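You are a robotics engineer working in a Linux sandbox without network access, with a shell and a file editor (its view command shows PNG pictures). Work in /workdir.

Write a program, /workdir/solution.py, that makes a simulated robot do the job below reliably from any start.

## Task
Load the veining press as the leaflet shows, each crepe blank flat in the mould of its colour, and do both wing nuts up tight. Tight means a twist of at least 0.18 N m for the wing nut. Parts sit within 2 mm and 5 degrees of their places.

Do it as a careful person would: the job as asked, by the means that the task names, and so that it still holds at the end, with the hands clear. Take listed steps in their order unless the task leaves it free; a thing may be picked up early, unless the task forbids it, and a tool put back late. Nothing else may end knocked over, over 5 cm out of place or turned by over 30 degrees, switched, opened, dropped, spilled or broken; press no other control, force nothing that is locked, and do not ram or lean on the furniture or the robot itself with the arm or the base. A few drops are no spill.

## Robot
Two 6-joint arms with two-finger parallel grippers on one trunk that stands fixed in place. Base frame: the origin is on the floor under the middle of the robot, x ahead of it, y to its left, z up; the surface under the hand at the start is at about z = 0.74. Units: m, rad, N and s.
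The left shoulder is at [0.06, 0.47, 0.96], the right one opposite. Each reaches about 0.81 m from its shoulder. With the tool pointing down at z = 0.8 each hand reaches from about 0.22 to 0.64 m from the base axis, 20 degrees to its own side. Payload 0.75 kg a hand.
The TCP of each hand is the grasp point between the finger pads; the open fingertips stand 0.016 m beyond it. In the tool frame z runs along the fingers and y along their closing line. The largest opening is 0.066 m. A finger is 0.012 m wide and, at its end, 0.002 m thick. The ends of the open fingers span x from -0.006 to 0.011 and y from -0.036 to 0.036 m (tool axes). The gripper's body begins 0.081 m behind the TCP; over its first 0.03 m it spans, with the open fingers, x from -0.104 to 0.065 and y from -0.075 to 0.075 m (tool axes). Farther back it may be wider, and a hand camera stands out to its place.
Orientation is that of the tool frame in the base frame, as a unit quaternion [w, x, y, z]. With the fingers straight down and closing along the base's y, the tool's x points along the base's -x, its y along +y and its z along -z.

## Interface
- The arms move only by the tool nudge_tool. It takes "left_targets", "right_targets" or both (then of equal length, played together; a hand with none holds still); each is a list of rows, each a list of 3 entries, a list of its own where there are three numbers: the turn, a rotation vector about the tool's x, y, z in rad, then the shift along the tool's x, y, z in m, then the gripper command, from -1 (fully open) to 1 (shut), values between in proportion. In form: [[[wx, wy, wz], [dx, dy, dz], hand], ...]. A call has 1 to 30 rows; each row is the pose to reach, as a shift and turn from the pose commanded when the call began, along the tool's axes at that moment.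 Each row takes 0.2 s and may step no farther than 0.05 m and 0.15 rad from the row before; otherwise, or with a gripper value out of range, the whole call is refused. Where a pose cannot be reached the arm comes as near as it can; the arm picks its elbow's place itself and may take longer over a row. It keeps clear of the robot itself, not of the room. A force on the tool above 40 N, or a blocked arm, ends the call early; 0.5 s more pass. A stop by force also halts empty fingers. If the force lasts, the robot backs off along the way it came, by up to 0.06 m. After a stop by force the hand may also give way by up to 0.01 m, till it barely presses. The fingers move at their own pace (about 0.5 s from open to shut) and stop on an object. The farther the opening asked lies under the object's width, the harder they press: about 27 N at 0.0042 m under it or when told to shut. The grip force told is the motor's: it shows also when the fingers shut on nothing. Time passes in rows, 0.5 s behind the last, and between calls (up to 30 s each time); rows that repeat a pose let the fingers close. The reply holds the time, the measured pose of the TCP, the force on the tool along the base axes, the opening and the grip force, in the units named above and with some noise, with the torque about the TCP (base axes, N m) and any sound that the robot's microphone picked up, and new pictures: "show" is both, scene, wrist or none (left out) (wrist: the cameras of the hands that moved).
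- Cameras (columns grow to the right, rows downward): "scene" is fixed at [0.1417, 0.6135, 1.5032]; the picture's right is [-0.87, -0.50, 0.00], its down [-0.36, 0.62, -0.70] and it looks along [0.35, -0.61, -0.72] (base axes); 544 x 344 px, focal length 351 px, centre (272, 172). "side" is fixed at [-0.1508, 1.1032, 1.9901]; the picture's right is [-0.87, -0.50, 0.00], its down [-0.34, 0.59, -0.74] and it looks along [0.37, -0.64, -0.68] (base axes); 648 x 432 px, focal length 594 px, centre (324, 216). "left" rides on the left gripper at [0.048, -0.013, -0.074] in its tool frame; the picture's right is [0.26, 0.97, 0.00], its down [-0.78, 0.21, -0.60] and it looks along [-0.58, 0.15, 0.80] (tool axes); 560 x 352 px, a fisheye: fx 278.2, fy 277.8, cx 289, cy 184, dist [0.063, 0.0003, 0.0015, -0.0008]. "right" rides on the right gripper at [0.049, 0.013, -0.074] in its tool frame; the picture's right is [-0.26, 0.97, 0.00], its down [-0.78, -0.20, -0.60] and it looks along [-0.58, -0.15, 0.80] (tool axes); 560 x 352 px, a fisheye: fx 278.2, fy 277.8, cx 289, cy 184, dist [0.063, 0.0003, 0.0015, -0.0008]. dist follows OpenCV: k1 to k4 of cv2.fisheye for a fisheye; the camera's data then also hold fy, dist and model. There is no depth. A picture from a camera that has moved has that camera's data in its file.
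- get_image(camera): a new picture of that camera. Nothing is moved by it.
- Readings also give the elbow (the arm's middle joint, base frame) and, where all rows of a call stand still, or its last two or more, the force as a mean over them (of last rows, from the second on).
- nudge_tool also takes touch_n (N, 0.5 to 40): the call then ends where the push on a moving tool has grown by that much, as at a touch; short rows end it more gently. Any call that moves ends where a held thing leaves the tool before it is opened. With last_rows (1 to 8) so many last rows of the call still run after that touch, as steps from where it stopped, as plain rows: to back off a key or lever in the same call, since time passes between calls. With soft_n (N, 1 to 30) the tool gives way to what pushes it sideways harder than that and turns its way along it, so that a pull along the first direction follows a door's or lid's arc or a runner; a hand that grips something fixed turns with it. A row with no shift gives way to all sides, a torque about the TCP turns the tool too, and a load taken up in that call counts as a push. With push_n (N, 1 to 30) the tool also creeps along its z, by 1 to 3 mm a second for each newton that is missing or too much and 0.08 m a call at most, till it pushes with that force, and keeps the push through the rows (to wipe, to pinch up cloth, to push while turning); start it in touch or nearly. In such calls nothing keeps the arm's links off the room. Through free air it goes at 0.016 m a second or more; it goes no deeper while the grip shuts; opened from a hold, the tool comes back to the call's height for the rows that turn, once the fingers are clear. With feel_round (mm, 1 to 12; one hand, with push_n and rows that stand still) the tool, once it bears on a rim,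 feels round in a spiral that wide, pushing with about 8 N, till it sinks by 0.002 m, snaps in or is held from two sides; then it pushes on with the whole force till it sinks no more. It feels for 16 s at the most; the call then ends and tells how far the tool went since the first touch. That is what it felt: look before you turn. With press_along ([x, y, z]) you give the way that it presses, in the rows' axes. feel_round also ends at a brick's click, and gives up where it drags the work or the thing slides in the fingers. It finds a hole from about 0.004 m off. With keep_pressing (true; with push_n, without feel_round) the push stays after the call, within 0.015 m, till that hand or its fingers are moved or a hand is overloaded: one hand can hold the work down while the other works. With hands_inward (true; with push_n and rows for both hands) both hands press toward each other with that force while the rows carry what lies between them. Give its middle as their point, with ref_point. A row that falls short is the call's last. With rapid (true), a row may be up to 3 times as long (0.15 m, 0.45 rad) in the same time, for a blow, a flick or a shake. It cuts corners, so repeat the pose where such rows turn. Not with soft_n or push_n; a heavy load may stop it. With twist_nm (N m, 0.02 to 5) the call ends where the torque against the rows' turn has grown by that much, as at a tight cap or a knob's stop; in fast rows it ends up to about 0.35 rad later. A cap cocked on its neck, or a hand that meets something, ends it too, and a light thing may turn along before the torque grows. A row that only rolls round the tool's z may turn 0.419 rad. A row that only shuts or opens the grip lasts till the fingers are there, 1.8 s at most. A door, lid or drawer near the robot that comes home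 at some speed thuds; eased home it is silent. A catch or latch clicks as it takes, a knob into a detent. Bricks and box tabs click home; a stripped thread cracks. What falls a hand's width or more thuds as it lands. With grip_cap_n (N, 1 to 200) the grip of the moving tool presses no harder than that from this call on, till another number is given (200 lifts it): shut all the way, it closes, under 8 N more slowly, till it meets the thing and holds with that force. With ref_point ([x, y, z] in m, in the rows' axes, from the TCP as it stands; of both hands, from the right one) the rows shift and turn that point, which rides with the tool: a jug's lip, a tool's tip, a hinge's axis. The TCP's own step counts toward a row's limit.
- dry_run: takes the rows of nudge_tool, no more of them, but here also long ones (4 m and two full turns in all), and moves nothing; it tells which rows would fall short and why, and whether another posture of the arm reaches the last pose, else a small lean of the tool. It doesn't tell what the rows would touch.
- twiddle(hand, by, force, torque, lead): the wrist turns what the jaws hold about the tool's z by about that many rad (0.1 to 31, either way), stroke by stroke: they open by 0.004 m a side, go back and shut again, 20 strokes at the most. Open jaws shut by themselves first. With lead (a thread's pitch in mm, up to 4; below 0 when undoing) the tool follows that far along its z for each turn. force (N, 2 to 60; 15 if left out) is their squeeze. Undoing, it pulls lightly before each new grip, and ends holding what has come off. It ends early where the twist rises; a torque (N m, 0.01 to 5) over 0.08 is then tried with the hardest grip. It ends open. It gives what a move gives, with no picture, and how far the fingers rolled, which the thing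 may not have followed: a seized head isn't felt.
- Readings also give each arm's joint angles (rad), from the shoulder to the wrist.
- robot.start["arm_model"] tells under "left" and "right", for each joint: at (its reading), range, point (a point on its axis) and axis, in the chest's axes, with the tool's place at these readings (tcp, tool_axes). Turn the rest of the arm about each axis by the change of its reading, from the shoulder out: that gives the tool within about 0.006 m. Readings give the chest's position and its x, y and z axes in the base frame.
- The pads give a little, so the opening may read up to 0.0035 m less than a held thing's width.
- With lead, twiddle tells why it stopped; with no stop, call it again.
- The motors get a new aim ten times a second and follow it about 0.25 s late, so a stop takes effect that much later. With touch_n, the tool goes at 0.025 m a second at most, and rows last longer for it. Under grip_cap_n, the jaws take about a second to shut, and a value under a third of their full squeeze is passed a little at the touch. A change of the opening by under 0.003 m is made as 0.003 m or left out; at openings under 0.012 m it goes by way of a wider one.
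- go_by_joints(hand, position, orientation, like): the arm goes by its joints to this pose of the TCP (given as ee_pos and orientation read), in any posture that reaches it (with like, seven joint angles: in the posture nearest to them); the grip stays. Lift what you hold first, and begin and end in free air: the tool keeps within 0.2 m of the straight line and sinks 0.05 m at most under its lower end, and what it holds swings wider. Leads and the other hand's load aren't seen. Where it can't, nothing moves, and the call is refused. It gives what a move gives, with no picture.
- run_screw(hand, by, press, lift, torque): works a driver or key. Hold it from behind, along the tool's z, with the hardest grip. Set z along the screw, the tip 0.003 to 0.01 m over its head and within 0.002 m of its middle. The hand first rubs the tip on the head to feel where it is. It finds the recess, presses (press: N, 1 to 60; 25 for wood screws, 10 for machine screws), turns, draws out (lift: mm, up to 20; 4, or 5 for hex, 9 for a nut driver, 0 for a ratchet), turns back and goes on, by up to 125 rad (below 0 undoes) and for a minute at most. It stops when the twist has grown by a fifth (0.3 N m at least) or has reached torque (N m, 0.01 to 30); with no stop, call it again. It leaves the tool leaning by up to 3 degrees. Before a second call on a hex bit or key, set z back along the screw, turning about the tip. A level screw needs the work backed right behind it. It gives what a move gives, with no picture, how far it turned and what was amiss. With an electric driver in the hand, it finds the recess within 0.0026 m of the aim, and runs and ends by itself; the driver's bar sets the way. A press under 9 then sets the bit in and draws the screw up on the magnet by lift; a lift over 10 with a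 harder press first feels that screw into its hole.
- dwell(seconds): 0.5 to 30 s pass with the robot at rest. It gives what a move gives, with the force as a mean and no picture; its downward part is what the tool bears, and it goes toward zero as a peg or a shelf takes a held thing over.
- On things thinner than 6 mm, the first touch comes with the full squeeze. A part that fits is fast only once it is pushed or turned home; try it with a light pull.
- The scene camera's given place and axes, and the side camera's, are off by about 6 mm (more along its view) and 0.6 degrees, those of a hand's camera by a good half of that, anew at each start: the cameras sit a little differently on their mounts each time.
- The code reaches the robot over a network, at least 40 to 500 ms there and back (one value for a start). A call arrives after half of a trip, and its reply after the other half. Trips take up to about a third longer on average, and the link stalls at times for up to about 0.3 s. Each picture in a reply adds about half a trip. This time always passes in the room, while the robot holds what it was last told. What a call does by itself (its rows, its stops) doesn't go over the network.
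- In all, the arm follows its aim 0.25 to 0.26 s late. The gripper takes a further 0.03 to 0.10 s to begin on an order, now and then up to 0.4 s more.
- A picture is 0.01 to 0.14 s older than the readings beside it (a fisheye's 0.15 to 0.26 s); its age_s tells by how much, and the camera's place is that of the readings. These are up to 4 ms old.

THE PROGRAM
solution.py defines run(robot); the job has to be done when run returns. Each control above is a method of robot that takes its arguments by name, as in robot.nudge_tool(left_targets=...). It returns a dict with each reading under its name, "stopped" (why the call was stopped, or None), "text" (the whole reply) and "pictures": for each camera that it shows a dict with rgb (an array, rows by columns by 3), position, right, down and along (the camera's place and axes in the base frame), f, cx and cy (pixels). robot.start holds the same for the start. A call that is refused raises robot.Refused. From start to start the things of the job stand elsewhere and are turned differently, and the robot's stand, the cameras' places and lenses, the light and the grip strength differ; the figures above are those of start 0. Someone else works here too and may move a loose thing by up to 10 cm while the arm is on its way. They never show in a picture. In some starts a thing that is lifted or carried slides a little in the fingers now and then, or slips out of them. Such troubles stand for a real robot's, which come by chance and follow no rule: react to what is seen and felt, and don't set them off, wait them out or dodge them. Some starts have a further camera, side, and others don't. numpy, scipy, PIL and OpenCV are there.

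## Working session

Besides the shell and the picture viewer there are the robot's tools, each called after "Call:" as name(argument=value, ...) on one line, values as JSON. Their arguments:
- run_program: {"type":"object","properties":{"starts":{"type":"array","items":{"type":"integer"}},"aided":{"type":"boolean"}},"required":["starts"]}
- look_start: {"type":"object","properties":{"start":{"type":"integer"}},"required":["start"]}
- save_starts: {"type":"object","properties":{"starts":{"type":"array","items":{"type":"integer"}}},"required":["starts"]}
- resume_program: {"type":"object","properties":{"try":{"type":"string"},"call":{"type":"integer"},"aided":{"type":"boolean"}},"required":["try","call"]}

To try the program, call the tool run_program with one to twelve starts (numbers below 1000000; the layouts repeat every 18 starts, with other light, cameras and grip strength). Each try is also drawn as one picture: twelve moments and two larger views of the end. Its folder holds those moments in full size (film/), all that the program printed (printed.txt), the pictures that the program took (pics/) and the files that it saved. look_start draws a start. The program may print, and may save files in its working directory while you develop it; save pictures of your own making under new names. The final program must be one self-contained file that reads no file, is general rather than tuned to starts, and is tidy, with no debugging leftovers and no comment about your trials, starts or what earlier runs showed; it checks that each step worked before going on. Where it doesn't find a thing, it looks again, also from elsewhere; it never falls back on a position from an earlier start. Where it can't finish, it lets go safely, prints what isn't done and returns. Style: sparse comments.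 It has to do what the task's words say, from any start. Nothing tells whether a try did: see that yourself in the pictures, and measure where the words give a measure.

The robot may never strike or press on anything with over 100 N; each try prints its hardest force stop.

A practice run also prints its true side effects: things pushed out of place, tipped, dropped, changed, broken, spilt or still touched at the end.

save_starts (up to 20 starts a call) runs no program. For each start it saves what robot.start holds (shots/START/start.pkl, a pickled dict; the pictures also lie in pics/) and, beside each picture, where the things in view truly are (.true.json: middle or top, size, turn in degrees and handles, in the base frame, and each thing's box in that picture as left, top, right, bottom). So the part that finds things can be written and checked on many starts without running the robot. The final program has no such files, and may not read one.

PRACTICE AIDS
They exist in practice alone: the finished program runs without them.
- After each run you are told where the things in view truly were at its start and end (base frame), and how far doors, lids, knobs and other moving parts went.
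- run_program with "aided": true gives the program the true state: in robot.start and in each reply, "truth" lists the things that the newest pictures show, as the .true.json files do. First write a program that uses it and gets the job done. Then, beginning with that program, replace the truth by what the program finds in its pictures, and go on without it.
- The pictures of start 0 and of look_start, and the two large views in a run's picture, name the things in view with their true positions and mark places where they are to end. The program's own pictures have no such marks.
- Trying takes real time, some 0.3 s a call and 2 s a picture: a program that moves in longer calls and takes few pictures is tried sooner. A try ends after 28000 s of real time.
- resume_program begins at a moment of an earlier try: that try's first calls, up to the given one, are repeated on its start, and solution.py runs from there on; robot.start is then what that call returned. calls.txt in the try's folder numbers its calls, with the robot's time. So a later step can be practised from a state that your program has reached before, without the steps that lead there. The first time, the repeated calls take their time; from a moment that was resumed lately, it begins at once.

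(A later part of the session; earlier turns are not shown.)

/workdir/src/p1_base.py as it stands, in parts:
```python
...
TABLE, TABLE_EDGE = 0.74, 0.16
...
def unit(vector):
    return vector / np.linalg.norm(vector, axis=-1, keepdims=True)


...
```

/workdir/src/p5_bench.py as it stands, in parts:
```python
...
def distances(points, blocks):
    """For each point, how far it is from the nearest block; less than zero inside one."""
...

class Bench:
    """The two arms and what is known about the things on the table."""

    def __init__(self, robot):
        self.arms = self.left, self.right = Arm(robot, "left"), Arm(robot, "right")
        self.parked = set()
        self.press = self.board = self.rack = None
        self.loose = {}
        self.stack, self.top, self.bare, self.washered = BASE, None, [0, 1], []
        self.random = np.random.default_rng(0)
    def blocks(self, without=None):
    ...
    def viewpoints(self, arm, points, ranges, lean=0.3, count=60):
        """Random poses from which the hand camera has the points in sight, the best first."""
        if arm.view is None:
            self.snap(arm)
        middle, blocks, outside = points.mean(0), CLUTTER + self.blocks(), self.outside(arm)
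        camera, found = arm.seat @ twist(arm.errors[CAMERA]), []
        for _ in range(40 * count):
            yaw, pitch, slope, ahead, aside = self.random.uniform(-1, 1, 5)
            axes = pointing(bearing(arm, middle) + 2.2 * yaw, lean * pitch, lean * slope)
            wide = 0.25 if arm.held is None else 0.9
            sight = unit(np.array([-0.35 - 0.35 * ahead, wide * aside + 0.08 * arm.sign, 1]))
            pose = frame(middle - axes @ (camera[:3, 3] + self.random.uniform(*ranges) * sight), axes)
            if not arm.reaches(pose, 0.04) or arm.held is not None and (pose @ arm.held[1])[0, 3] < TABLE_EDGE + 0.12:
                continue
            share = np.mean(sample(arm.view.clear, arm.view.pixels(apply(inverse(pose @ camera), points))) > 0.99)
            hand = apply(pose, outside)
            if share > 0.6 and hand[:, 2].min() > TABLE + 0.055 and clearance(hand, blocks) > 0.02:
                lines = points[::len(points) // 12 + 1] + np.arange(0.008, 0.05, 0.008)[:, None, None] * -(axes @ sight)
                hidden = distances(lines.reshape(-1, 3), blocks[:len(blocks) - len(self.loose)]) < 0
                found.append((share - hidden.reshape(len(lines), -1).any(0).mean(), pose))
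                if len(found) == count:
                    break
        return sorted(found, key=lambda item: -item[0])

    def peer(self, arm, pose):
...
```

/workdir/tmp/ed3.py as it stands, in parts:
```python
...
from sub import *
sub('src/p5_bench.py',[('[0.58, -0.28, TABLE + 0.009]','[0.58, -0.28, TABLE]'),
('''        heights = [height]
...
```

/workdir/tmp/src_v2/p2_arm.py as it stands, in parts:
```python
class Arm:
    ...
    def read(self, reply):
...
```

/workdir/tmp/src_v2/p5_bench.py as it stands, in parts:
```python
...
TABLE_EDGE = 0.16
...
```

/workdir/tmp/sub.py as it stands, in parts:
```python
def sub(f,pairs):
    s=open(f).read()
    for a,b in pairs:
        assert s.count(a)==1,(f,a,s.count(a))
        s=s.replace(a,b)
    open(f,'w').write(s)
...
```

```bash
cd /workdir; cat src/p6_handling.py
```

```text
# ---------------------------------------------------------------- handling

WORK_SPOT = np.array([0.31, -0.025, TABLE])
SPARE_SPOTS = [(x, y) for y in (0.36, 0.29, 0.43, 0.22) for x in (0.3, 0.34, 0.27)]
OVER_STUDS = TABLE + STUD_HEIGHT + 0.03
BOARD_SWAY, PRESS_TRAIL, SLIDING_GAP = 0.146, 0.16, 0.012


def grasp_seat(yaw, pitch, slope, tip):
    """A thing's pose in the tool frame when the point between the fingertips is at tip, in the thing's frame."""
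    axes = pointing(yaw, pitch, slope)
    return inverse(frame(np.asarray(tip) - FINGERTIP * axes[:, 2], axes))


def backed(pose, distance):
    return shifted(pose, -distance * pose[:3, 2])


def fingertips(opening):
    return np.array([(x, y * (opening / 2 + 0.001), FINGERTIP) for x in (-0.006, 0.006) for y in (1, -1)])


def on(shape, pose, other):
    """Whether something lies over a shape's top."""
    x, y, z = apply(inverse(pose), other[:3, 3])
    return abs(x) < shape.length / 2 and abs(y) < shape.width / 2 and z > shape.height - 0.004


def towed(press, stud, shift):
    """The press after a pull at a stud. The stud turns in the fingers, so the rest swings in behind like a trailer."""
    lever = press[:3, :3] @ stud
    before = np.arctan2(np.cross(lever, shift)[2], lever @ shift)
    after = 2 * np.arctan(np.tan(before / 2) * np.exp(-np.linalg.norm(shift) / PRESS_TRAIL))
    return shifted(turned(press, (before - after) * Z, apply(press, stud)), shift)


class Handling(Bench):
    """Finding the press and moving things."""

    board_home = None

    def locate_top(self, arm):
        """Places the press by its uppermost part."""
        top, height = (self.top, self.stack - PLATE) if self.top else (PRESS, 0)
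        rough = shifted(self.press, height * Z)
        found = self.measure(arm, top, rough, LEVEL)
        if found is None:
            found = self.find(arm, top, rough, LEVEL)
        self.press = like(shifted(found, -height * Z), self.press, PRESS)

    def studs(self):
        """The studs that the next parts go over, and some points on them."""
        washers = len(self.washered) == 2
        studs = Studs(self.stack, STUDS[[k for k in self.bare if washers or k not in self.washered]], washers)
        return studs, apply(self.press, studs.edges(np.ones(3))[::4, :3])

    def press_in(self, views):
        """The pose of the press by its studs; None if they aren't about where they were."""
        studs, _ = self.studs()
        spread = LEVEL if len(studs.feet) == 2 else LEVEL * [1, 1, 1, 1, 1, 1e-4]
        shifts = [(0, 0), *circle(0.007, count=6), *circle(0.015, count=12)]
        fits = [fit(studs, self.press @ frame((x, y, 0)), views, spread, (10, 6, 4, 2, 1.5)) for x, y in shifts]
        pose, matched, seen = max(fits, key=lambda result: result[1] * (result[2] > 0.6))
        return pose if matched > 0.6 and seen > 0.6 else None

    def locate_press(self, arm):
        """Measures the studs from near by, after a search if they aren't where they were."""
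        for attempt in range(4):
            if attempt:
                self.locate_top(arm)
            pose = self.press_in(self.views_of(arm, self.studs()[1], (0.12, 0.2)))
            if pose is not None:
                self.press = pose
                return
        raise Trouble("the studs were not found")

    def strain(self, press):
        """How far a place of the press is from being in easy reach of both arms."""
        studs = np.linalg.norm((apply(press, STUDS) - self.right.shoulder)[:, :2], axis=1).max()
        return max(studs - 0.55, np.linalg.norm((press[:3, 3] - self.left.shoulder)[:2]) - 0.56)

    def plan_drag(self, leaner):
        """An arm, a stud and the tool's first and last pose for a pull that brings the press near, with most room."""
        blocks, plans, parts = self.blocks(PRESS), [], np.linspace(0, 1, 9)
        hand, outline = hand_points(0.03), PRESS.hull * [1, 1, 0] + 0.015 * Z
        scatter = (0.015, 0.025, 0) if leaner is None else (0.04, 0.06, 0)
        for _ in range(2500):
            arm, stud = self.arms[self.random.integers(2)], STUDS[self.random.choice(self.bare)]
            skew, pitch, swing, *off = self.random.uniform(-1, 1, 6) * [0.5, 1.0, 0.8, *scatter]
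            shift = 0 * Z
            for _ in range(4):
                shift = shift + WORK_SPOT + off - towed(self.press, stud, shift)[:3, 3]
            middle = apply(self.press, stud + max(STUD_HEIGHT - 0.025, self.stack + 0.022) * Z)
            grasps = [frame(middle + part * shift, pointing(bearing(arm, middle) + skew + part * swing, abs(pitch)))
                      for part in parts]
            if (all(arm.reaches(pose, 0.03) for pose in [shifted(grasps[k], 0.04 * Z) for k in (0, -1)] + grasps)
                    and all(clearance(apply(pose, hand), blocks) > 0.01 for pose in grasps)):
                way = [towed(self.press, stud, part * shift) for part in parts]
                room = np.minimum([clearance(apply(pose, outline), blocks) for pose in way], 0.02)
                pushed = max(-unit(self.press[:3, :3] @ stud) @ shift, 0)
                cost = (0.5 * abs(pitch) + 0.3 * abs(skew) + 0.4 * abs(swing - yaw_of(inverse(way[0]) @ way[-1]))
                        + 10 * pushed + 40 * self.strain(way[-1]) - 100 * (room.mean() + room.min()))
                if leaner is not None:
                    cost -= 100 * min(self.gap(leaner, PRESS, way[-1]), 0.035)
                plans.append((cost, (arm, stud, grasps[0], grasps[-1])))
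        if not plans:
            raise Trouble("the press can't be reached")
        return cheapest_first(plans)[0]

    def drag(self, arm, first, last, opening):
        """Pinches a post at one pose of the tool and takes it to another. Returns the shift made."""
        arm.grip(opening)
        self.travel(arm, self.raised(arm, first, first[2, 3] + 0.045))
        arm.line(first)
        arm.settle(first, 0.002)
        arm.grip(0)
        start = arm.pose
        if arm.opening > 0.003:
            arm.line(last, 0.008)
            arm.settle(last, 0.004, tries=2)
        shift = (arm.pose - start)[:3, 3] * [1, 1, 0]
        arm.grip(opening)
        arm.line(self.raised(arm, arm.pose, arm.pose[2, 3] + 0.045))
        arm.grip(WIDEST)
        return shift

    def drag_press(self, leaner=None):
        """Slides the press by a stud, and away from a thing that lies against it if there is one."""
        arm, stud, first, last = self.plan_drag(leaner)
        planned = apply(self.press, stud)
        self.locate_press(arm)
        off = apply(self.press, stud) - planned
        if np.linalg.norm(off) < 0.012:
            self.press = towed(self.press, stud, self.drag(arm, shifted(first, off), last, 0.04))
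            self.locate_top(arm)

    def draw_near(self, allowed=0.025):
        """Slides the press till both arms reach it with ease."""
        for _ in range(4):
            if self.strain(self.press) < allowed or not self.bare:
                return
            self.drag_press()
        if self.strain(self.press) > 0.03:
            raise Trouble("the press would not come near")

    def locate_board(self):
        """Measures the blank board; what lies on it is taken to have gone along."""
        before, pose = self.board, self.measure(self.right, BOARD, self.board, LEVEL)
        if pose is None:
            pose = self.find(self.right, BOARD, before, LEVEL)
        self.carry_along(like(pose, before, BOARD))

    def carry_along(self, board):
        for shape, pose in self.loose.items():
            if on(BOARD, self.board, pose):
                self.loose[shape] = board @ inverse(self.board) @ pose
        self.board = board

    def drag_board(self, shift):
        """Slides the blank board by an empty peg, rather by the one that leaves it turned as it was at first."""
        arm, hand, options = self.right, hand_points(0.024), []
        for peg, yaw, pitch in itertools.product(PEGS, np.arange(-1.5, 1.6, 0.25), (0, 0.2, 0.4, 0.6)):
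            swing = np.cross(self.board[:3, :3] @ peg, shift)[2] / BOARD_SWAY ** 2
            askew = abs(yaw_of(inverse(self.board_home) @ self.board) + swing)
            grasp = backed(frame(apply(self.board, peg), pointing(yaw, pitch)), FINGERTIP - 0.003 * pitch)
            room = clearance(apply(grasp, hand) + 0.01 * Z, self.blocks(BOARD))
            if room > 0.002 and all(arm.reaches(pose, 0.03) for pose in (grasp, shifted(grasp, shift))):
                options.append((6 * askew + pitch + 0.1 * abs(yaw) - 100 * min(room, 0.012), grasp))
        if not options:
            raise Trouble("no peg of the blank board is free")
        grasp = cheapest_first(options)[0]
        self.carry_along(shifted(self.board, self.drag(arm, grasp, shifted(grasp, shift), 0.024)))
        self.locate_board()

    def gap(self, shape, support, pose):
        """How far a loose thing is from the blank board or the press's base at some pose."""
        return distances(apply(self.loose[shape], shape.hull), [block_of(support, pose)]).min()

    def free(self, shape):
        """Slides the blank board or the press away from a thing on the table beside it. Returns whether it did."""
        if apply(self.loose[shape], shape.hull)[:, 2].min() > TABLE + 0.008:
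            return False
        from_board, from_press = self.gap(shape, BOARD, self.board), self.gap(shape, PRESS, self.press)
        if from_press < min(from_board, 0.025) and self.bare:
            self.drag_press(shape)
        elif from_board < 0.035:
            self.locate_board()
            middle = apply(inverse(self.board) @ self.loose[shape], shape.middle)
            side = np.argmax(abs(middle[:2]) - [BOARD.length / 2, BOARD.width / 2])
            self.drag_board(-0.03 * np.sign(middle[side]) * self.board[:3, side])
        else:
            return False
        return True

    def laid_flat(self, pose):
        """A measured pose made level, if it about lies on one of the surfaces under it."""
        for floor in self.floors(pose[:3, 3]):
            if abs(pose[2, 3] - floor) < 0.002 and tilt_of(pose) < 0.09:
                return flat(*pose[:2, 3], floor, yaw_of(pose))
        return pose

    def feasible(self, arm, grasp, opening, blocks):
        if not all(arm.reaches(pose, 0.03) for pose in (grasp, backed(grasp, 0.035), shifted(grasp, 0.02 * Z))):
            return False
        points = hand_points(opening)
        return (clearance(apply(grasp, points) + 0.003 * Z, blocks) > 0.0005
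                and clearance(apply(grasp, points[points[:, 2] < -0.04]), blocks) > 0.008)

    def choose_seat(self, arm, shape, pose, seats, opening, goals=()):
        """The first of some grips that the arm can take, and with which it reaches one of the goals, if any."""
        hand, blocks = hand_points(opening), self.blocks(shape)
        for seat in seats:
            grasp = pose @ inverse(seat)
            if (all(arm.reaches(p, 0.03) for p in (grasp, backed(grasp, 0.035), shifted(grasp, 0.012 * Z)))
                    and clearance(apply(grasp, hand), blocks) > 0.0005
                    and (not goals or self.placing(arm, shape, seat, goals) is not None)):
                return seat
        return None

    def release_pose(self, shape, seat, goal, floor):
        """The tool's pose that leaves a held thing at its goal, or as near over it as the fingertips can go."""
        grasp = goal @ inverse(seat)
        lowest = apply(grasp, fingertips(shape.width + 0.006))[:, 2].min()
        return shifted(grasp, max(floor + 0.0015 - lowest, 0) * Z)

    def placing(self, arm, shape, seat, goals):
        """The goal for a held thing that is the easiest to reach, from over the studs down."""
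        hand, blocks, options = hand_points(shape.width + 0.006), self.blocks(), []
        for goal in goals:
            low = self.release_pose(shape, seat, goal, TABLE + self.stack)
            high = shifted(goal @ inverse(seat), (TABLE + STUD_HEIGHT + 0.012 - goal[2, 3]) * Z)
            if arm.reaches(low, 0.03) and arm.reaches(high, 0.03) and clearance(apply(low, hand), blocks) > 0:
                options.append((abs(arm.joints(low)[5]), goal))
        return cheapest_first(options)[0] if options else None

    def pick(self, arm, shape, pose, seat, opening, force, width=None):
        """Takes a thing from a measured pose and lifts it."""
        self.take_turn(arm)
        arm.grip(opening)
        self.travel(arm, backed(pose @ inverse(seat), 0.035))
        view = self.snap(arm)
        now = nut_near(view, pose) if shape in NUTS else pose_near(shape, view, pose)
        if now is None:
            raise Trouble(f"the {shape.name} is no longer where it was")
        grasp = now @ inverse(seat)
        arm.line(backed(grasp, 0.008))
        arm.settle(backed(grasp, 0.008), 0.0015)
        arm.line(grasp)
        arm.settle(grasp, 0.0012, tries=4, height=1)
        if clearance(apply(grasp, fingertips(opening)), self.blocks(shape)) < 0.001:
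            arm.line(shifted(arm.pose, -0.0025 * Z), 0.003)
            force = min(force, 8) if shape.height < 0.005 else force
        arm.grip(0, force)
        arm.pinched = width or np.ptp(apply(seat, shape.hull)[:, 1])
        if arm.opening < arm.pinched - 0.004:
            self.release(arm, opening)
            raise Trouble(f"the fingers missed the {shape.name}")
        del self.loose[shape]
        arm.held = shape, inverse(arm.pose) @ now
        arm.line(self.raised(arm, arm.pose, max(arm.pose[2, 3] + 0.03, OVER_STUDS * on(PRESS, self.press, now))))
        self.snap(arm, width is None)

    def plan_shove(self, shape):
        """An arm, its first touch and a shift that bring a thing into the open and nearer to that arm."""
        pose, hand, blocks, plans = self.loose[shape], hand_points(SLIDING_GAP), self.blocks(shape), []
        hull, spot = apply(pose, shape.hull)[::len(shape.hull) // 60 + 1], apply(pose, shape.height * Z)
        walls = [(into, size) for into, size in blocks if size[2] - into[2, 3] > hull[:, 2].min() + 0.004]
        hull[:, 2] = TABLE
        for _ in range(3000):
            arm, (skew, pitch, way, length) = self.arms[self.random.integers(2)], self.random.uniform(-1, 1, 4)
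            axes = pointing(bearing(arm, spot) + 2 * skew, 0.9 * pitch)
            touch = backed(frame(spot + 0.006 * abs(axes[2, 0]) * Z, axes), FINGERTIP)
            shifts = np.linspace(0, 0.06 + 0.035 * length, 7)[:, None] * heading(np.pi * way)
            ends = (0.03 * Z, -0.006 * Z, shifts[-1], shifts[-1] + 0.03 * Z)
            if not all(arm.reaches(shifted(touch, shift), 0.03) for shift in ends):
                continue
            room = [distances(hull + shift, walls).min() for shift in shifts]
            hand_room = min(clearance(apply(touch, hand) + shift + 0.003 * Z, blocks) for shift in shifts)
            jam = max(min(room[0], 0.003) - min(room), 0) + max(0.002 - hand_room, 0)
            far = max(abs(np.linalg.norm((spot + shifts[-1] - arm.shoulder)[:2]) - 0.42) - 0.1, 0)
            if jam < 0.003:
                cost = 10 * jam + 0.6 * far - min(room[-1], 0.035) + 0.02 * abs(pitch) + 0.001 * length
                plans.append((cost, (arm, touch, shifts[-1])))
        return cheapest_first(plans)[0] if plans else None

    def loosen(self, arm, shape):
        """Makes room round a flat thing that one arm has measured and neither can grip. Returns the arm to go on."""
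        plan = self.plan_shove(shape)
        if (plan is None or tilt_of(self.loose[shape]) > 0.4) and self.free(shape):
            return arm
        if plan is None:
            raise Trouble(f"the {shape.name} can't be reached as it lies")
        return self.shove(arm, shape, *plan)

    def shove(self, seer, shape, arm, touch, shift):
        """Slides a flat thing under the fingertips. Returns the arm that slid it."""
        if arm is not seer:
            moved = -self.loose[shape][:3, 3] + self.locate(arm, shape)[:3, 3]
            if np.linalg.norm(moved) > 0.02:
                return arm
            touch = shifted(touch, moved)
        self.take_turn(arm)
        arm.grip(SLIDING_GAP)
        self.travel(arm, shifted(touch, 0.03 * Z))
        arm.line(shifted(touch, 0.004 * Z))
        arm.settle(shifted(touch, 0.004 * Z), 0.0015, tries=3)
        arm.line(shifted(touch, -0.005 * Z), 0.003)
        arm.push(4)
        arm.line(shifted(arm.pose, shift), 0.005)
        arm.push(0)
        self.loose[shape] = shifted(self.loose[shape], 0.8 * (arm.pose - touch)[:3, 3] * [1, 1, 0])
        arm.line(shifted(arm.pose, 0.01 * Z), 0.004)
        arm.line(self.raised(arm, arm.target, OVER_STUDS))
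        arm.grip(WIDEST)
        return arm

    def thread(self, arm, place, sink):
        """Gets a held thing's holes so far over the studs, by light tries. Place is its goal in the press's frame."""
        shape, drift = arm.held[0], 0 * Z
        most_tilt = 0.6 if shape in WASHERS else 0.16
        for attempt in range(9):
            if attempt % 3 == 0:
                self.locate_press(arm)
                top = shifted(self.press @ place, (STUD_HEIGHT - place[2, 3]) * Z)
                self.travel(arm, shifted(top, 0.012 * Z) @ inverse(arm.held[1]))
                self.snap(arm, True)
            search = min(0.0003 * (attempt // 2), 0.001) * heading(2.4 * attempt)
            self.hover(arm, shifted(top, search - 0.6 * drift + 0.002 * Z))
            start = arm.pose
            arm.line(shifted(start, (top[2, 3] - sink - (start @ arm.held[1])[2, 3]) * Z), 0.003)
            drift += ((arm.pose - start)[:3, 3] * [1, 1, 0] - drift) / (attempt + 1)
            self.snap(arm, True)
            now = inverse(top) @ arm.pose @ arm.held[1]
            if apply(now, shape.holes)[:, 2].max() < -0.45 * sink and tilt_of(now) < most_tilt:
                return
            arm.line(shifted(arm.pose, (sink + 0.008) * Z))
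            self.snap(arm, True)
        raise Trouble(f"the {shape.name} would not go over the studs")

    def hover(self, arm, goal, within=0.0004):
        """Brings a held thing to rest at a pose in free air, as exactly as the arm can."""
        pose = goal @ inverse(arm.held[1])
        arm.line(shifted(pose, 0.002 * Z))
        return arm.settle(pose, within, apply(arm.held[1], arm.held[0].holes), 12, 0.3)

    def release(self, arm, width):
        arm.grip(width)
        arm.held = None
        arm.line(backed(arm.target, 0.02), 0.01)
        arm.line(self.raised(arm, arm.target, OVER_STUDS))
        arm.grip(WIDEST)

    def put_aside(self, arm):
        """Lays a held thing on a free part of the table, or a washer on the pressure plate, where both arms reach."""
        (shape, seat), opening = arm.held, min(arm.pinched + 0.012, WIDEST)
        spots = [(x, y * arm.sign, TABLE) for x, y in SPARE_SPOTS]
        if shape in WASHERS:
            self.locate_top(arm)
            spots = [apply(self.press, (x, 0, self.stack)) for x in (0, 0.015, -0.015)]
        blocks, options = self.blocks(), []
        for spot, yaw in itertools.product(spots, np.arange(12) * np.pi / 6):
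            goal = flat(*spot, yaw)
            low = self.release_pose(shape, seat, goal, spot[2])
            room = distances(apply(goal, shape.hull) + 0.012 * Z, blocks).min()
            if room > 0.01 and self.feasible(arm, low, opening, blocks):
                options.append((0.01 * abs(arm.joints(low)[5]) - min(room, 0.04), (goal, low)))
        if not options:
            raise Trouble(f"there is no room to put the {shape.name} down")
        goal, low = cheapest_first(options)[0]
        # A washer that has tipped up between the pads is wiped flat by coming down at a slant.
        self.travel(arm, shifted(low, 0.04 * Z + 0.035 * (shape in WASHERS) * low[:3, 0] * [1, 1, 0]))
        arm.line(low, 0.006)
        self.loose[shape] = goal
        self.release(arm, opening)

    def recover(self, arm):
        """Gets a hand empty and clear of things after something went wrong."""
        if arm.pressing:
            arm.push(0)
        if arm.held is not None and (arm.width > 0 or arm.opening < 0.0008):
            pose = arm.pose @ arm.held[1]
            self.loose[arm.held[0]], arm.held = flat(*pose[:2, 3], TABLE, yaw_of(pose)), None
        if arm.held is None and arm.width == 0:
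            arm.grip(min(arm.opening + 0.014, WIDEST))
        arm.run_through(arm.between(arm.pose, self.raised(arm, arm.pose, OVER_STUDS + 0.02)))
        arm.resync()
        if arm.held is not None:
            self.put_aside(arm)
        arm.grip(WIDEST)
```

```bash
cd /workdir; cat src/p7_nuts.py src/p8_job.py
```

```text
# ---------------------------------------------------------------- standing the nuts up and doing them up

# Pairs of points by which a nut can be pinched: across its hub, and the hub's two faces.
HUB, ENDS = np.array([[[0, -HUB_RADIUS, 0.007], [0, HUB_RADIUS, 0.007]], [[0, 0, 0], [0, 0, HUB_HEIGHT]]])
HUB_SEATS = [grasp_seat(yaw, 0, 0, (0, 0, 0.003)) for yaw in (0, np.pi)]
PITCHES = np.arange(-0.7, 0.95, 0.1)
NUT_GAP, TURNING_GAP, MOST_LEAN = 0.027, 0.052, 1.1
THREAD_PITCH, WASHER, STROKE_END = 0.00125, 0.003, 2.7
TIGHT, TIGHT_ENOUGH = 0.35, 0.25


def nut_grips(pose):
    """Grips for moving a nut as it lies, each with its risk."""
    floor, wings = apply(pose, NUT.hull)[:, 2].min(), pose[:3, 0]
    errors = (0, 0.15, -0.15, 0.3, -0.3, 0.45, -0.45)
    for (pair, depth), side in itertools.product(((HUB, 0.004), (ENDS, 0)), (1, -1)):
        start, end = apply(pose, pair)
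        line = side * unit(end - start)
        for skew, slant, pitch in itertools.product(errors[:5], errors, PITCHES if abs(line[2]) < 0.72 else []):
            axes = pointing(np.arctan2(-line[0], line[1]) + skew, pitch, np.arcsin(line[2]) + slant)
            tip = (start + end) / 2 + axes @ [0.004 * (wings @ axes[:, 0]) * (wings @ axes[:, 2]), 0, depth]
            tip -= max(floor + abs(axes[2, :2]) @ [0.006, NUT_GAP / 2] - tip[2], 0) / abs(axes[2, 2]) * axes[:, 2]
            shallow = depth - (tip - (start + end) / 2) @ axes[:, 2]
            risk = 3 * abs(skew) + 2 * abs(slant) + 0.5 * abs(pitch) + abs(wings @ axes[:, 2]) + abs(line[2])
            if shallow < 0.005:
                yield risk + 200 * shallow, (inverse(backed(frame(tip, axes), FINGERTIP)) @ pose, NUT_GAP, pair)


def rough_grips(pose):
    """Grips about a nut's middle from any side, each with its risk. The nut may turn as the fingers shut."""
    hull, middle = apply(pose, NUT.hull), apply(pose, NUT.middle)
    for yaw, pitch in itertools.product(np.arange(32) * np.pi / 16, PITCHES):
        axes = pointing(yaw, pitch)
        width = 2 * abs((hull - middle) @ axes[:, 1]).max()
        tip = middle + (hull[:, 2].min() + 0.006 * abs(axes[2, 0]) - middle[2]) / axes[2, 2] * axes[:, 2]
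        seat = inverse(backed(frame(tip, axes), FINGERTIP)) @ pose
        yield 0.3 + 40 * width + 0.3 * abs(pitch), (seat, width + 0.008, None)


def squared(seat, pair):
    """A nut's seat once the pads lie flat on it."""
    start, end = apply(seat, pair)
    line, middle = unit(end - start) * np.sign((end - start)[1]), (start + end) / 2
    return shifted(turned(seat, np.cross(line, Y), middle), -middle[1] * Y)


class Fastening(Handling):
    """The wing nuts."""

    idle_torque = 0.1

    def setting_down(self, arm, nut, seat, opening):
        """The tool's pose that stands a held nut on the pressure plate, or leaves it tipped as little as can be."""
        blocks, options = self.blocks(nut), []
        lean = np.arccos(-seat[2, 2])
        for extra, x, yaw in itertools.product((0, 0.1, 0.2, 0.6, 1.0), (0, 0.012, -0.012), np.arange(32) * np.pi / 16):
            goal = self.press @ flat(x, 0, self.stack, yaw)
            tool, tipped = goal @ inverse(seat), min(max(lean - MOST_LEAN, 0) + extra, lean + 0.2)
            tool = turned(tool, tipped * unit(np.cross(tool[:3, 2], -Z) + 1e-9), goal[:3, 3])
            lowest = min(apply(tool @ seat, NUT.hull)[:, 2].min(), apply(tool, fingertips(arm.opening))[:, 2].min())
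            tool = shifted(tool, (goal[2, 3] - lowest) * Z)
            if self.feasible(arm, tool, opening, blocks):
                q, body = arm.joints(tool), apply(tool, [p for p in hand_points(opening) if p[2] < -0.02])
                ease = min(q[4], 0.9) - 0.2 * abs(q[5]) + 50 * min(clearance(body, blocks), 0.02)
                options.append((10 * extra + 20 * abs(x) - ease, tool))
        if not options:
            raise Trouble("a wing nut can't be set down as it is held")
        return cheapest_first(options)[0]

    def put_aside(self, arm):
        """A nut is stood on the pressure plate: only so high up can the hand lean far enough."""
        nut = arm.held[0]
        if nut not in NUTS:
            return super().put_aside(arm)
        self.locate_top(arm)
        opening = arm.opening + 0.008
        tool = self.setting_down(arm, nut, arm.held[1], opening)
        self.travel(arm, shifted(tool, 0.02 * Z))
        arm.line(shifted(tool, 0.005 * Z))
        arm.settle(shifted(tool, 0.005 * Z), 0.0015, tries=3, height=1)
        arm.line(shifted(tool, -0.002 * Z), 0.003)
        self.loose[nut] = flat(*apply(arm.pose, arm.held[1][:3, 3])[:2], TABLE + self.stack, 0)
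        self.release(arm, opening)

    def shift_nut(self, arm, nut):
        """Takes a nut as it lies, if need be with the other arm, and puts it on the pressure plate."""
        pose, blocks = self.loose[nut], self.blocks(nut)
        options = [(risk + self.random.uniform(0, 0.1), grip) for risk, grip in (*nut_grips(pose), *rough_grips(pose))]
        for taker in (arm, self.other(arm)):
            for seat, opening, pair in cheapest_first(options):
                if self.feasible(taker, pose @ inverse(seat), opening, blocks):
                    pose = pose if taker is arm else like(self.locate(taker, nut), pose, nut)
                    self.pick(taker, nut, pose, seat, opening, 12, 0.012)
                    if pair is not None and taker.opening < np.linalg.norm(pair[1] - pair[0]):
                        taker.held = nut, squared(taker.held[1], pair)
                    self.put_aside(taker)
                    return
        if not self.free(nut):
            raise Trouble("a wing nut can't be reached as it lies")

    def stand_nut(self, arm, nut):
        """Gets a nut upright to where it can be taken from straight above. Returns its pose and the grip."""
        for _ in range(6):
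            pose = self.locate(arm, nut)
            level = flat(*pose[:3, 3], yaw_of(pose))
            seats = sorted(HUB_SEATS, key=lambda seat: abs(arm.joints(level @ inverse(seat))[5]))
            seat = self.choose_seat(arm, nut, level, seats, NUT_GAP) if tilt_of(pose) < 0.12 else None
            if seat is not None:
                return level, seat
            self.shift_nut(arm, nut)
        raise Trouble("a wing nut would not stand")

    def start_nut(self, arm, stud):
        """Sets a nut on a stud and gives it its first turn."""
        nut = NUTS[stud]
        self.draw_near()
        self.pick(arm, nut, *self.stand_nut(arm, nut), NUT_GAP, 200)
        places = [flat(*STUDS[stud, :2], self.stack + WASHER, yaw) for yaw in np.arange(0, 2 * np.pi, 0.1)]
        place = min(places, key=lambda place: abs(arm.joints(self.press @ place @ inverse(arm.held[1]))[5] + 2.6))
        self.thread(arm, place, 0.008)
        if arm.held[1][2, 2] > -np.cos(0.12):
            raise Trouble("a wing nut has tipped in the fingers")
        arm.push(7)
        arm.roll(STROKE_END - arm.goal[5], 0.2)
        arm.push(0)
        self.bare.remove(stud)
        self.release(arm, TURNING_GAP)

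    def nut_on_stud(self, arm, stud):
        """The pose of the nut on a stud. If there is none, the stud counts as bare again."""
        for attempt in range(3):
            if attempt:
                self.locate_top(arm)
            rough = self.press @ frame(STUDS[stud] + (self.stack + WASHER + 0.003) * Z)
            pose = upright_nut(self.nut_views(arm, apply(rough, NUT.middle)), rough)
            if pose is not None and -0.006 < pose[2, 3] - rough[2, 3] < 0.012:
                self.press = shifted(self.press, (pose - rough)[:3, 3] * [1, 1, 0])
                return pose
        self.bare.append(stud)
        self.loose[NUTS[stud]] = flat(*rough[:2, 3], TABLE, 0)
        raise Trouble("a wing nut is not on its stud")

    @staticmethod
    def turning_grasp(arm, pose):
        """The grip on an upright nut's hub that leaves the most room to turn clockwise."""
        grasps = [grasp for seat in HUB_SEATS for grasp in [pose @ inverse(seat)] if arm.reaches(grasp, 0.02)]
        if not grasps:
            raise Trouble("a stud is out of reach")
        return min(grasps, key=lambda grasp: arm.joints(grasp)[5])

    def reach_round(self, arm, pose):
        """Lowers the open fingers about a nut on its stud."""
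        grasp = self.turning_grasp(arm, pose)
        self.take_turn(arm)
        arm.grip(TURNING_GAP)
        self.travel(arm, shifted(grasp, 0.03 * Z))
        arm.line(shifted(grasp, 0.001 * Z))

    def take_hold(self, arm, pose, force):
        """Centres the open fingers on the nut between them, grips it and presses. Returns its pose."""
        now = nut_near(self.snap(arm), pose)
        if now is None:
            raise Trouble("a wing nut is not between the fingers")
        grasp = min((now @ inverse(seat) for seat in HUB_SEATS), key=lambda grasp: apart(grasp, arm.pose)[1])
        arm.settle(grasp, 0.0007, tries=4)
        arm.grip(0)
        if abs(arm.opening - 0.015) > 0.003:
            raise Trouble("the fingers missed the hub of a wing nut")
        arm.push(force)
        self.press = shifted(self.press, (now - pose)[:3, 3] * [1, 1, 0])
        return now

    def run_down(self, arm, pose):
        """Turns a nut stroke by stroke. Returns whether it has met resistance."""
        self.reach_round(arm, pose)
        for _ in range(16):
            pose = self.take_hold(arm, pose, 7)
            angle = STROKE_END - arm.goal[5]
            free = arm.roll(angle, 0.2, twist_nm=0.15)
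            if free:
                self.idle_torque = (self.idle_torque + np.clip(arm.torque, 0, 0.2)) / 2
            else:
                arm.aim = arm.q.copy()
            arm.push(0)
            arm.grip(TURNING_GAP)
            if not free:
                break
            pose = pose @ flat(0, 0, -THREAD_PITCH * angle / (2 * np.pi), -angle)
            pose[2, 3] = max(pose[2, 3], TABLE + self.stack + WASHER)
            arm.roll(-np.pi)
        arm.line(shifted(arm.pose, 0.035 * Z))
        arm.resync()
        arm.grip(WIDEST)
        return not free

    def tighten(self, arm, pose):
        """Turns a seated nut on in small steps. Returns whether it is tight."""
        self.reach_round(arm, pose)
        self.take_hold(arm, pose, 13)
        most = 0
        for _ in range(16):
            arm.roll(0.07)
            most = max(most, arm.torque - self.idle_torque)
            if most > TIGHT:
                break
        arm.push(0)
        self.release(arm, TURNING_GAP)
        return most > TIGHT_ENOUGH

    def do_up(self, arm, stud, seated=False):
        for _ in range(6):
            pose = self.nut_on_stud(arm, stud)
            if not seated or pose[2, 3] > TABLE + self.stack + WASHER + 0.0025:
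                seated = self.run_down(arm, pose)
            elif self.tighten(arm, pose):
                return
            else:
                seated = False
        raise Trouble("a wing nut would not go tight")


# ---------------------------------------------------------------- the job

DROP_DRIFT = 0.0009  # a blank lands this much ahead of where the hand camera sees it


def plate_seats():
    options = itertools.product((0, np.pi), np.arange(-0.3, 0.31, 0.1), np.arange(-0.36, 0.37, 0.03),
                                (0, 0.015, -0.015), (-1, 0, 0.7))
    return cheapest_first((abs(pitch + 0.05) + 4 * abs(slope) + 12 * abs(shift) + depth,
                           grasp_seat(yaw, pitch, slope, (shift, 0, depth * 0.003)))
                          for yaw, pitch, slope, shift, depth in options)


def blank_seats():
    def seat(yaw, skew, pitch, slope, depth):
        ahead = 0.005 * np.sin(pitch) + 0.008 * abs(skew) * np.sign(pitch)
        return grasp_seat(yaw + skew, pitch, slope, ahead * heading(yaw + skew) + (depth - 0.015 * abs(slope)) * Z)

    options = itertools.product((0, np.pi), np.arange(-0.5, 0.51, 0.125), np.arange(-0.7, 0.71, 0.07),
                                (0, 0.2, -0.2, 0.35, -0.35), (-0.0035, -0.002, 0.0006))
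    return cheapest_first((abs(pitch) + 3 * abs(skew) + 4 * abs(slope) + 100 * depth,
                           seat(yaw, skew, pitch, slope, depth)) for yaw, skew, pitch, slope, depth in options)


def washer_seats():
    return cheapest_first(
        (abs(pitch) + 0.1 * abs(yaw) + depth / 2, grasp_seat(yaw, pitch, 0, (0, 0, depth * 0.0025)))
        for yaw in np.arange(-3, 3.1, 0.25) for pitch in np.arange(-0.7, 0.71, 0.1) for depth in (-1, 0.4))


def lies_at(shape, pose, place, beside, above, angle):
    off = inverse(place) @ like(pose, place, shape)
    return np.hypot(*off[:2, 3]) < beside and abs(off[2, 3]) < above and np.linalg.norm(rotvec(off)) < angle


class Job(Fastening):
    """The steps of the job."""

    troubled = False

    def survey_right(self):
        """Calibrates the right arm on the blank board and the press."""
        for arm in self.arms:
            arm.resync()
        self.peer(self.right, frame((0.36, -0.28, 1.0), pointing(0)))
        board, = self.calibrate(self.right, [BOARD], BOARD_SIDE)
        self.board = like(board, flat(0, 0, 0, -np.pi / 2), BOARD)
        self.press, = self.calibrate(self.right, [PRESS], MIDDLE, 7)

    def survey_left(self):
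        """Calibrates the left arm on the moulds."""
        self.peer(self.left, frame((0.36, 0.28, 1.0), pointing(0)))
        self.loose.update(zip(MOULDS, self.calibrate(self.left, MOULDS, RACK_SIDE)))

    def join_arms(self):
        """Finds the waists' offsets, which only show as a disagreement about the press, and notes the parts."""
        self.locate_top(self.right)
        before, (seen,) = self.press, self.calibrate(self.left, [PRESS], self.press[:3, 3], 7)
        self.locate_top(self.right)
        if apart(before, self.press)[0] > 0.008:
            raise Trouble("the press has been moved")
        slopes = [arm.sign * np.r_[np.cross(Z, seen[:3, 3] - arm.shoulder)[:2], 0.5] for arm in self.arms]
        miss = np.r_[(self.press - seen)[:2, 3], 0.5 * wrap(yaw_of(self.press) - yaw_of(seen), np.pi)]
        left, right = map(Arm.swivel, self.arms, np.linalg.lstsq(np.transpose(slopes), miss, rcond=None)[0])
        self.press, self.board = right @ self.press, right @ self.board
        self.board_home = self.board
        petal, leaf, cover = (left @ self.loose[mould] for mould in MOULDS)
        self.loose.update(zip(MOULDS, (petal, leaf, cover)))
        self.loose[PRESSURE_PLATE] = blend(petal, like(leaf, petal, LEAF_MOULD), 0.5)
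        self.rack = flat(*(petal + cover)[:2, 3] / 2, TABLE, yaw_of(leaf))
        for shape, spot in zip([LEAF_BLANK, PETAL_BLANK, *WASHERS], STANDS):
            self.loose[shape] = self.board @ frame(spot)

    def note_nuts(self):
        """They are in the way of the next steps. One that isn't seen now is looked for again later."""
        for nut in NUTS:
            with contextlib.suppress(NotFound):
                self.locate(self.right, nut)

    def bring_press(self):
        self.draw_near(0.012)
        for arm in (self.left, self.right):
            self.press, = self.calibrate(arm, [PRESS], self.press[:3, 3], 7)

    def bring_board(self):
        for _ in range(3):
            self.locate_board()
            toward = (self.right.shoulder - apply(self.board, STANDS[0])) * [1, 1, 0]
            if np.linalg.norm(toward) < 0.61:
                return
            self.drag_board(unit(toward) * (np.linalg.norm(toward) - 0.585))

    def return_board(self):
        if self.board_home is None:
            return
        self.locate_board()
        for _ in range(2):
            if apart(self.board, self.board_home)[0] > 0.025:
                self.drag_board(self.board_home[:3, 3] - self.board[:3, 3])

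    def fetch(self, arm, shape, seats, widest, force, places):
        """Picks up a thing that an arm has measured, with the other arm if need be.

        Returns the arm, and the one of some places in the press's frame that it can bring the thing to.
        """
        for _ in range(8):
            self.draw_near()
            pose, goals = self.laid_flat(self.loose[shape]), [self.press @ place for place in places]
            choices = ((taker, opening, self.choose_seat(taker, shape, pose, seats, opening, aims))
                       for aims in (goals, []) for taker in (arm, self.other(arm))
                       for opening in (widest, shape.width + 0.007))
            taker, opening, seat = next((choice for choice in choices if choice[2] is not None), (None,) * 3)
            if taker is arm:
                break
            arm = taker or self.loosen(arm, shape)
            self.locate(arm, shape)
        else:
            raise Trouble(f"the {shape.name} can't be taken as it lies")
        self.pick(arm, shape, pose, seat, opening, force)
        goal = self.placing(arm, shape, arm.held[1], goals)
        if goal is None:
            raise Trouble(f"the {shape.name} can't be brought to its place as it is held")
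        return arm, inverse(self.press) @ goal

    def slip_on(self, arm, shape, seats, opening, places):
        """Puts a plate or a washer over the studs and sees that it lies on the stack."""
        def seated():
            return lies_at(shape, self.locate(arm, shape), self.press @ places[0], 0.008, 0.0025, 0.15)

        if not seated():
            arm, place = self.fetch(arm, shape, seats, opening, 200, places)
            self.thread(arm, place, 0.008 if shape.period else 0.007)
            arm.line(self.release_pose(shape, arm.held[1], self.press @ place, TABLE + self.stack), 0.006)
            self.loose[shape] = self.press @ place
            self.release(arm, opening)
            if not seated():
                raise Trouble(f"the {shape.name} does not lie on the stack")
        del self.loose[shape]

    def stack_plate(self, shape):
        self.slip_on(self.left, shape, plate_seats(), WIDEST, [flat(0, 0, self.stack, yaw) for yaw in (0, np.pi)])
        self.stack, self.top = self.stack + PLATE, shape

    def put_washer(self, stud):
        places = [flat(*STUDS[stud, :2], self.stack, yaw) for yaw in np.arange(0, 6.2, 0.3)]
        self.slip_on(self.right, WASHERS[stud], washer_seats(), 0.04, places)
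        self.washered.append(stud)

    def in_mould(self, arm, shape):
        """A blank's place and its pose there, if any, from the same pictures, and half the mould's play on the studs.

        The place lies between the middle of the mould and that of the press.
        """
        rough = self.press @ frame((0, 0, self.stack - PLATE))
        views = self.views_of(arm, np.vstack([apply(rough, self.top.rims[::5, :3]), self.studs()[1]]), (0.17, 0.25), 3)
        mould, press = pose_in(self.top, views, rough), self.press_in(views)
        if mould is None:
            self.locate_top(arm)
            raise Trouble(f"the {self.top.name} is not where it was")
        play = 0 * Z if press is None else np.clip((press - mould)[:3, 3] * [0.5, 0.5, 0], -0.0006, 0.0006)
        place = like(shifted(flat(*mould[:3, 3], yaw_of(mould)), play + (PLATE - POCKET) * Z), self.loose[shape], shape)
        return place, pose_in(shape, views, place), play

    def drop_blank(self, arm, shape):
        places = [flat(0, 0, self.stack - POCKET, yaw) for yaw in (0, np.pi)]
        arm, place = self.fetch(arm, shape, blank_seats(), 0.042, 5, places)
        self.locate_top(arm)
        goal = self.press @ place
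        goal = shifted(goal, DROP_DRIFT * (goal @ inverse(arm.held[1]))[:3, 0] * [1, 1, 0])
        self.travel(arm, shifted(goal, 0.025 * Z) @ inverse(arm.held[1]))
        for height in (0.006, 0.0):
            self.snap(arm)
            low = shifted(self.release_pose(shape, arm.held[1], goal, TABLE + self.stack), height * Z)
            arm.line(low)
            arm.settle(low, 0.0005 + height / 5, [arm.held[1][:3, 3]], 8, 0.4)
        self.loose[shape] = goal
        self.release(arm, 0.042)

    def slide_blank(self, arm, shape, pose, place):
        """Moves a blank under two fingertips, one on each side of its wire, and watches it go."""
        def watch(rough):
            seen = pose_near(shape, self.snap(arm), rough)
            if seen is None:
                raise Trouble(f"the {shape.name} is not under the fingers")
            return flat(*seen[:2, 3], rough[2, 3], yaw_of(seen))

        now, place = (flat(*each[:2, 3], place[2, 3], yaw_of(each)) for each in (pose, place))
        touches = [now @ inverse(grasp_seat(yaw, 0, 0, shape.height * Z)) for yaw in (0, np.pi)]
        touch = min(touches, key=lambda touch: abs(arm.joints(touch)[5]))
        arm.grip(SLIDING_GAP)
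        self.travel(arm, shifted(touch, 0.07 * Z))
        arm.line(shifted(touch, 0.005 * Z))
        now, motion = watch(now), place @ inverse(now)
        goal = motion @ now
        for _ in range(4):
            arm.settle(shifted(touch, 0.004 * Z), 0.001, tries=3)
            arm.line(shifted(touch, -0.002 * Z), 0.003)
            arm.push(7)
            for _ in range(5):
                now = watch(now)
                if lies_at(shape, now, goal, 0.0003, 1, 0.03):
                    break
                arm.settle(goal @ inverse(now) @ arm.pose, 0.00025, tries=2)
            arm.push(0)
            arm.line(shifted(arm.pose, 0.005 * Z), 0.003)
            now = watch(now)
            if lies_at(shape, now, goal, 0.00045, 1, 0.04):
                break
        arm.line(self.raised(arm, arm.target, OVER_STUDS))
        arm.grip(WIDEST)

    def lay_blank(self, shape):
        arm, pocket = self.right, self.press @ frame((0, 0, self.stack - POCKET))
        if not lies_at(shape, self.locate(arm, shape), pocket, 0.02, 0.006, 0.5):
            self.drop_blank(arm, shape)
        for attempt in range(6):
            place, pose, play = self.in_mould(arm, shape)
            if pose is None or not lies_at(shape, pose, place, 0.02, 0.006, 0.5):
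                break
            beside = 0.0011 + 0.0001 * attempt
            if all(lies_at(shape, pose, shifted(place, off), beside, 0.002, 0.05) for off in (play, -play)):
                del self.loose[shape]
                return
            self.slide_blank(arm, shape, pose, place)
        raise Trouble(f"the {shape.name} does not lie flat in the middle of its mould")

    def put_nut(self, stud):
        if stud in self.bare:
            self.start_nut(self.right, stud)
        self.do_up(self.right, stud)

    def check_nut(self, stud):
        self.do_up(self.right, stud, True)

    def persist(self, step, *things):
        """Does a step, and again with empty hands whenever it goes wrong. Returns whether it is done."""
        for _ in range(12):
            try:
                if self.troubled:
                    self.clear_hands()
                step(*things)
                self.troubled = False
                return True
            except Exception as trouble:
                print(f"Trouble: {trouble}")
                self.troubled = True
        return False

    def clear_hands(self):
        for arm in self.arms:
            if arm not in self.parked:
                self.recover(arm)

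    def withdraw(self):
        self.clear_hands()
        for arm in self.arms:
            self.park(arm)


def run(robot):
    job = Job(robot)
    steps = [("survey of the blank board", job.survey_right),
             ("survey of the moulds", job.survey_left),
             ("survey of the press", job.join_arms),
             ("survey of the wing nuts", job.note_nuts),
             ("press within reach", job.bring_press),
             ("blanks within reach", job.bring_board),
             ("leaf mould", job.stack_plate, LEAF_MOULD),
             ("leaf blank", job.lay_blank, LEAF_BLANK),
             ("petal mould", job.stack_plate, PETAL_MOULD),
             ("petal blank", job.lay_blank, PETAL_BLANK),
             ("cover mould", job.stack_plate, COVER_MOULD),
             ("pressure plate", job.stack_plate, PRESSURE_PLATE),
             ("first washer", job.put_washer, 0),
             ("second washer", job.put_washer, 1),
             ("first wing nut", job.put_nut, 0),
             ("second wing nut", job.put_nut, 1),
             ("check of the first wing nut", job.check_nut, 0)]
    while steps and job.persist(*steps[0][1:]):
        steps.pop(0)
    for step in (("blank board back in its place", job.return_board), ("hands clear", job.withdraw)):
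        if not job.persist(step[1]):
            steps.append(step)
    print("Not done: " + ", ".join(step[0] for step in steps) if steps else "Done.")
```

```bash
cd /workdir; cp -r src tmp/src_v3; python3 - <<'E'
exec(open('tmp/sub.py').read())
sub('src/p5_bench.py', [("""                lines = points[::len(points) // 12 + 1] + np.arange(0.008, 0.05, 0.008)[:, None, None] * -(axes @ sight)
                hidden = distances(lines.reshape(-1, 3), blocks[:len(blocks) - len(self.loose)]) < 0
                found.append((share - hidden.reshape(len(lines), -1).any(0).mean(), pose))
                if len(found) == count:
                    break
        return sorted(found, key=lambda item: -item[0])
""", """                hidden = obscured(points, (pose @ camera)[:3, 3], blocks[:len(blocks) - len(self.loose)])
                found.append((share - hidden, pose))
                if len(found) == count:
                    break
        return sorted(found, key=lambda item: -item[0])
"""), ("""class Bench:
""", """def obscured(points, eye, blocks):
    \"\"\"The share of some points that blocks hide from an eye, or that have the robot's black stand behind them.\"\"\"
    points = points[::len(points) // 12 + 1]
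    sights = unit(points - eye)
    lines = points - np.arange(0.008, 0.05, 0.008)[:, None, None] * sights
    hidden = (distances(lines.reshape(-1, 3), blocks) < 0).reshape(len(lines), -1).any(0)
    behind = points + sights * ((TABLE - points[:, 2]) / np.minimum(sights[:, 2], -0.1))[:, None]
    return np.mean(hidden | (behind[:, 0] < TABLE_EDGE + 0.03))


class Bench:
""")])
E
awk 'length>120' src/*; cat dev/dbg.py | head -80; cat dev/full.py; ./build.sh dev/dbg.py dev/setup.py dev/full.py
```

```text
import pickle as _pk, time as _tm, traceback as _tb
np.set_printoptions(precision=2,suppress=True,linewidth=200)
_F=open('dbg.txt','w');STORE=[];VIEWS=[];_T=[0.0];NC=[0]
def D(*a): print('%4.0f #%d'%(_T[0],NC[0]),*a,file=_F,flush=True)
def err(a,b): return np.r_[(a[:3,3]-b[:3,3])*1e3,np.degrees(rotvec(a@inverse(b)))]
def P6(p): return 'None' if p is None else '(%.1f %.1f %.1f yaw %.1f tilt %.1f roll %.0f)'%(*(p[:3,3]*1e3),np.degrees(yaw_of(p)),np.degrees(tilt_of(p)),np.degrees(np.arcsin(p[2,0])))
def extra(o): return [l for l in o['text'].split('\n') if not l.startswith(('left_','right_','time','chest','left joints','right joints'))]
def dump(x=None): _pk.dump(dict(store=STORE,views=VIEWS,x=x),open('log.pkl','wb'))
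_read=Arm.read
def _r(self,reply):
    _read(self,reply)
    if reply is not self.robot.start: NC[0]+=1
    _T[0]=reply['time']
    if reply['stopped'] or 'out of reach' in reply['text']: D('  STOP',self.side,reply['stopped'] or extra(reply))
    for side,p in (reply.get('pictures') or {}).items():
        if side==self.side: VIEWS.append(dict(n=NC[0],side=side,pic=dict(p,rgb=cv2.imencode('.png',np.asarray(p['rgb'],np.uint8))[1]),errors=self.errors.copy(),seat=getattr(self,'seat',None),tones=self.table_tones,opening=self.opening,q=self.q.copy()))
Arm.read=_r
def trace(cls,name,show=lambda r:P6(r) if isinstance(r,np.ndarray) else str(r)[:60]):
    f=getattr(cls,name)
    def g(self,*a,**k):
        d=' '.join(getattr(x,'name',getattr(x,'side','')) for x in a).strip()
        try: r=f(self,*a,**k)
        except Trouble as e: D(name,d,'TROUBLE',e);raise
        D(name,d,'->',show(r));return r
    setattr(cls,name,g)
def guarded(f):
    def run(robot):
        t=_tm.process_time()
        try: f(robot)
        except Exception: D(_tb.format_exc())
        import resource;D('cpu %.0f'%(_tm.process_time()-t),'MB',resource.getrusage(0).ru_maxrss//1024);dump()
    return run
_sw=Arm.swivel
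def _sww(self,a): D('swivel',self.side,'%.1f deg'%np.degrees(a));return _sw(self,a)
Arm.swivel=_sww

run=guarded(run)
```

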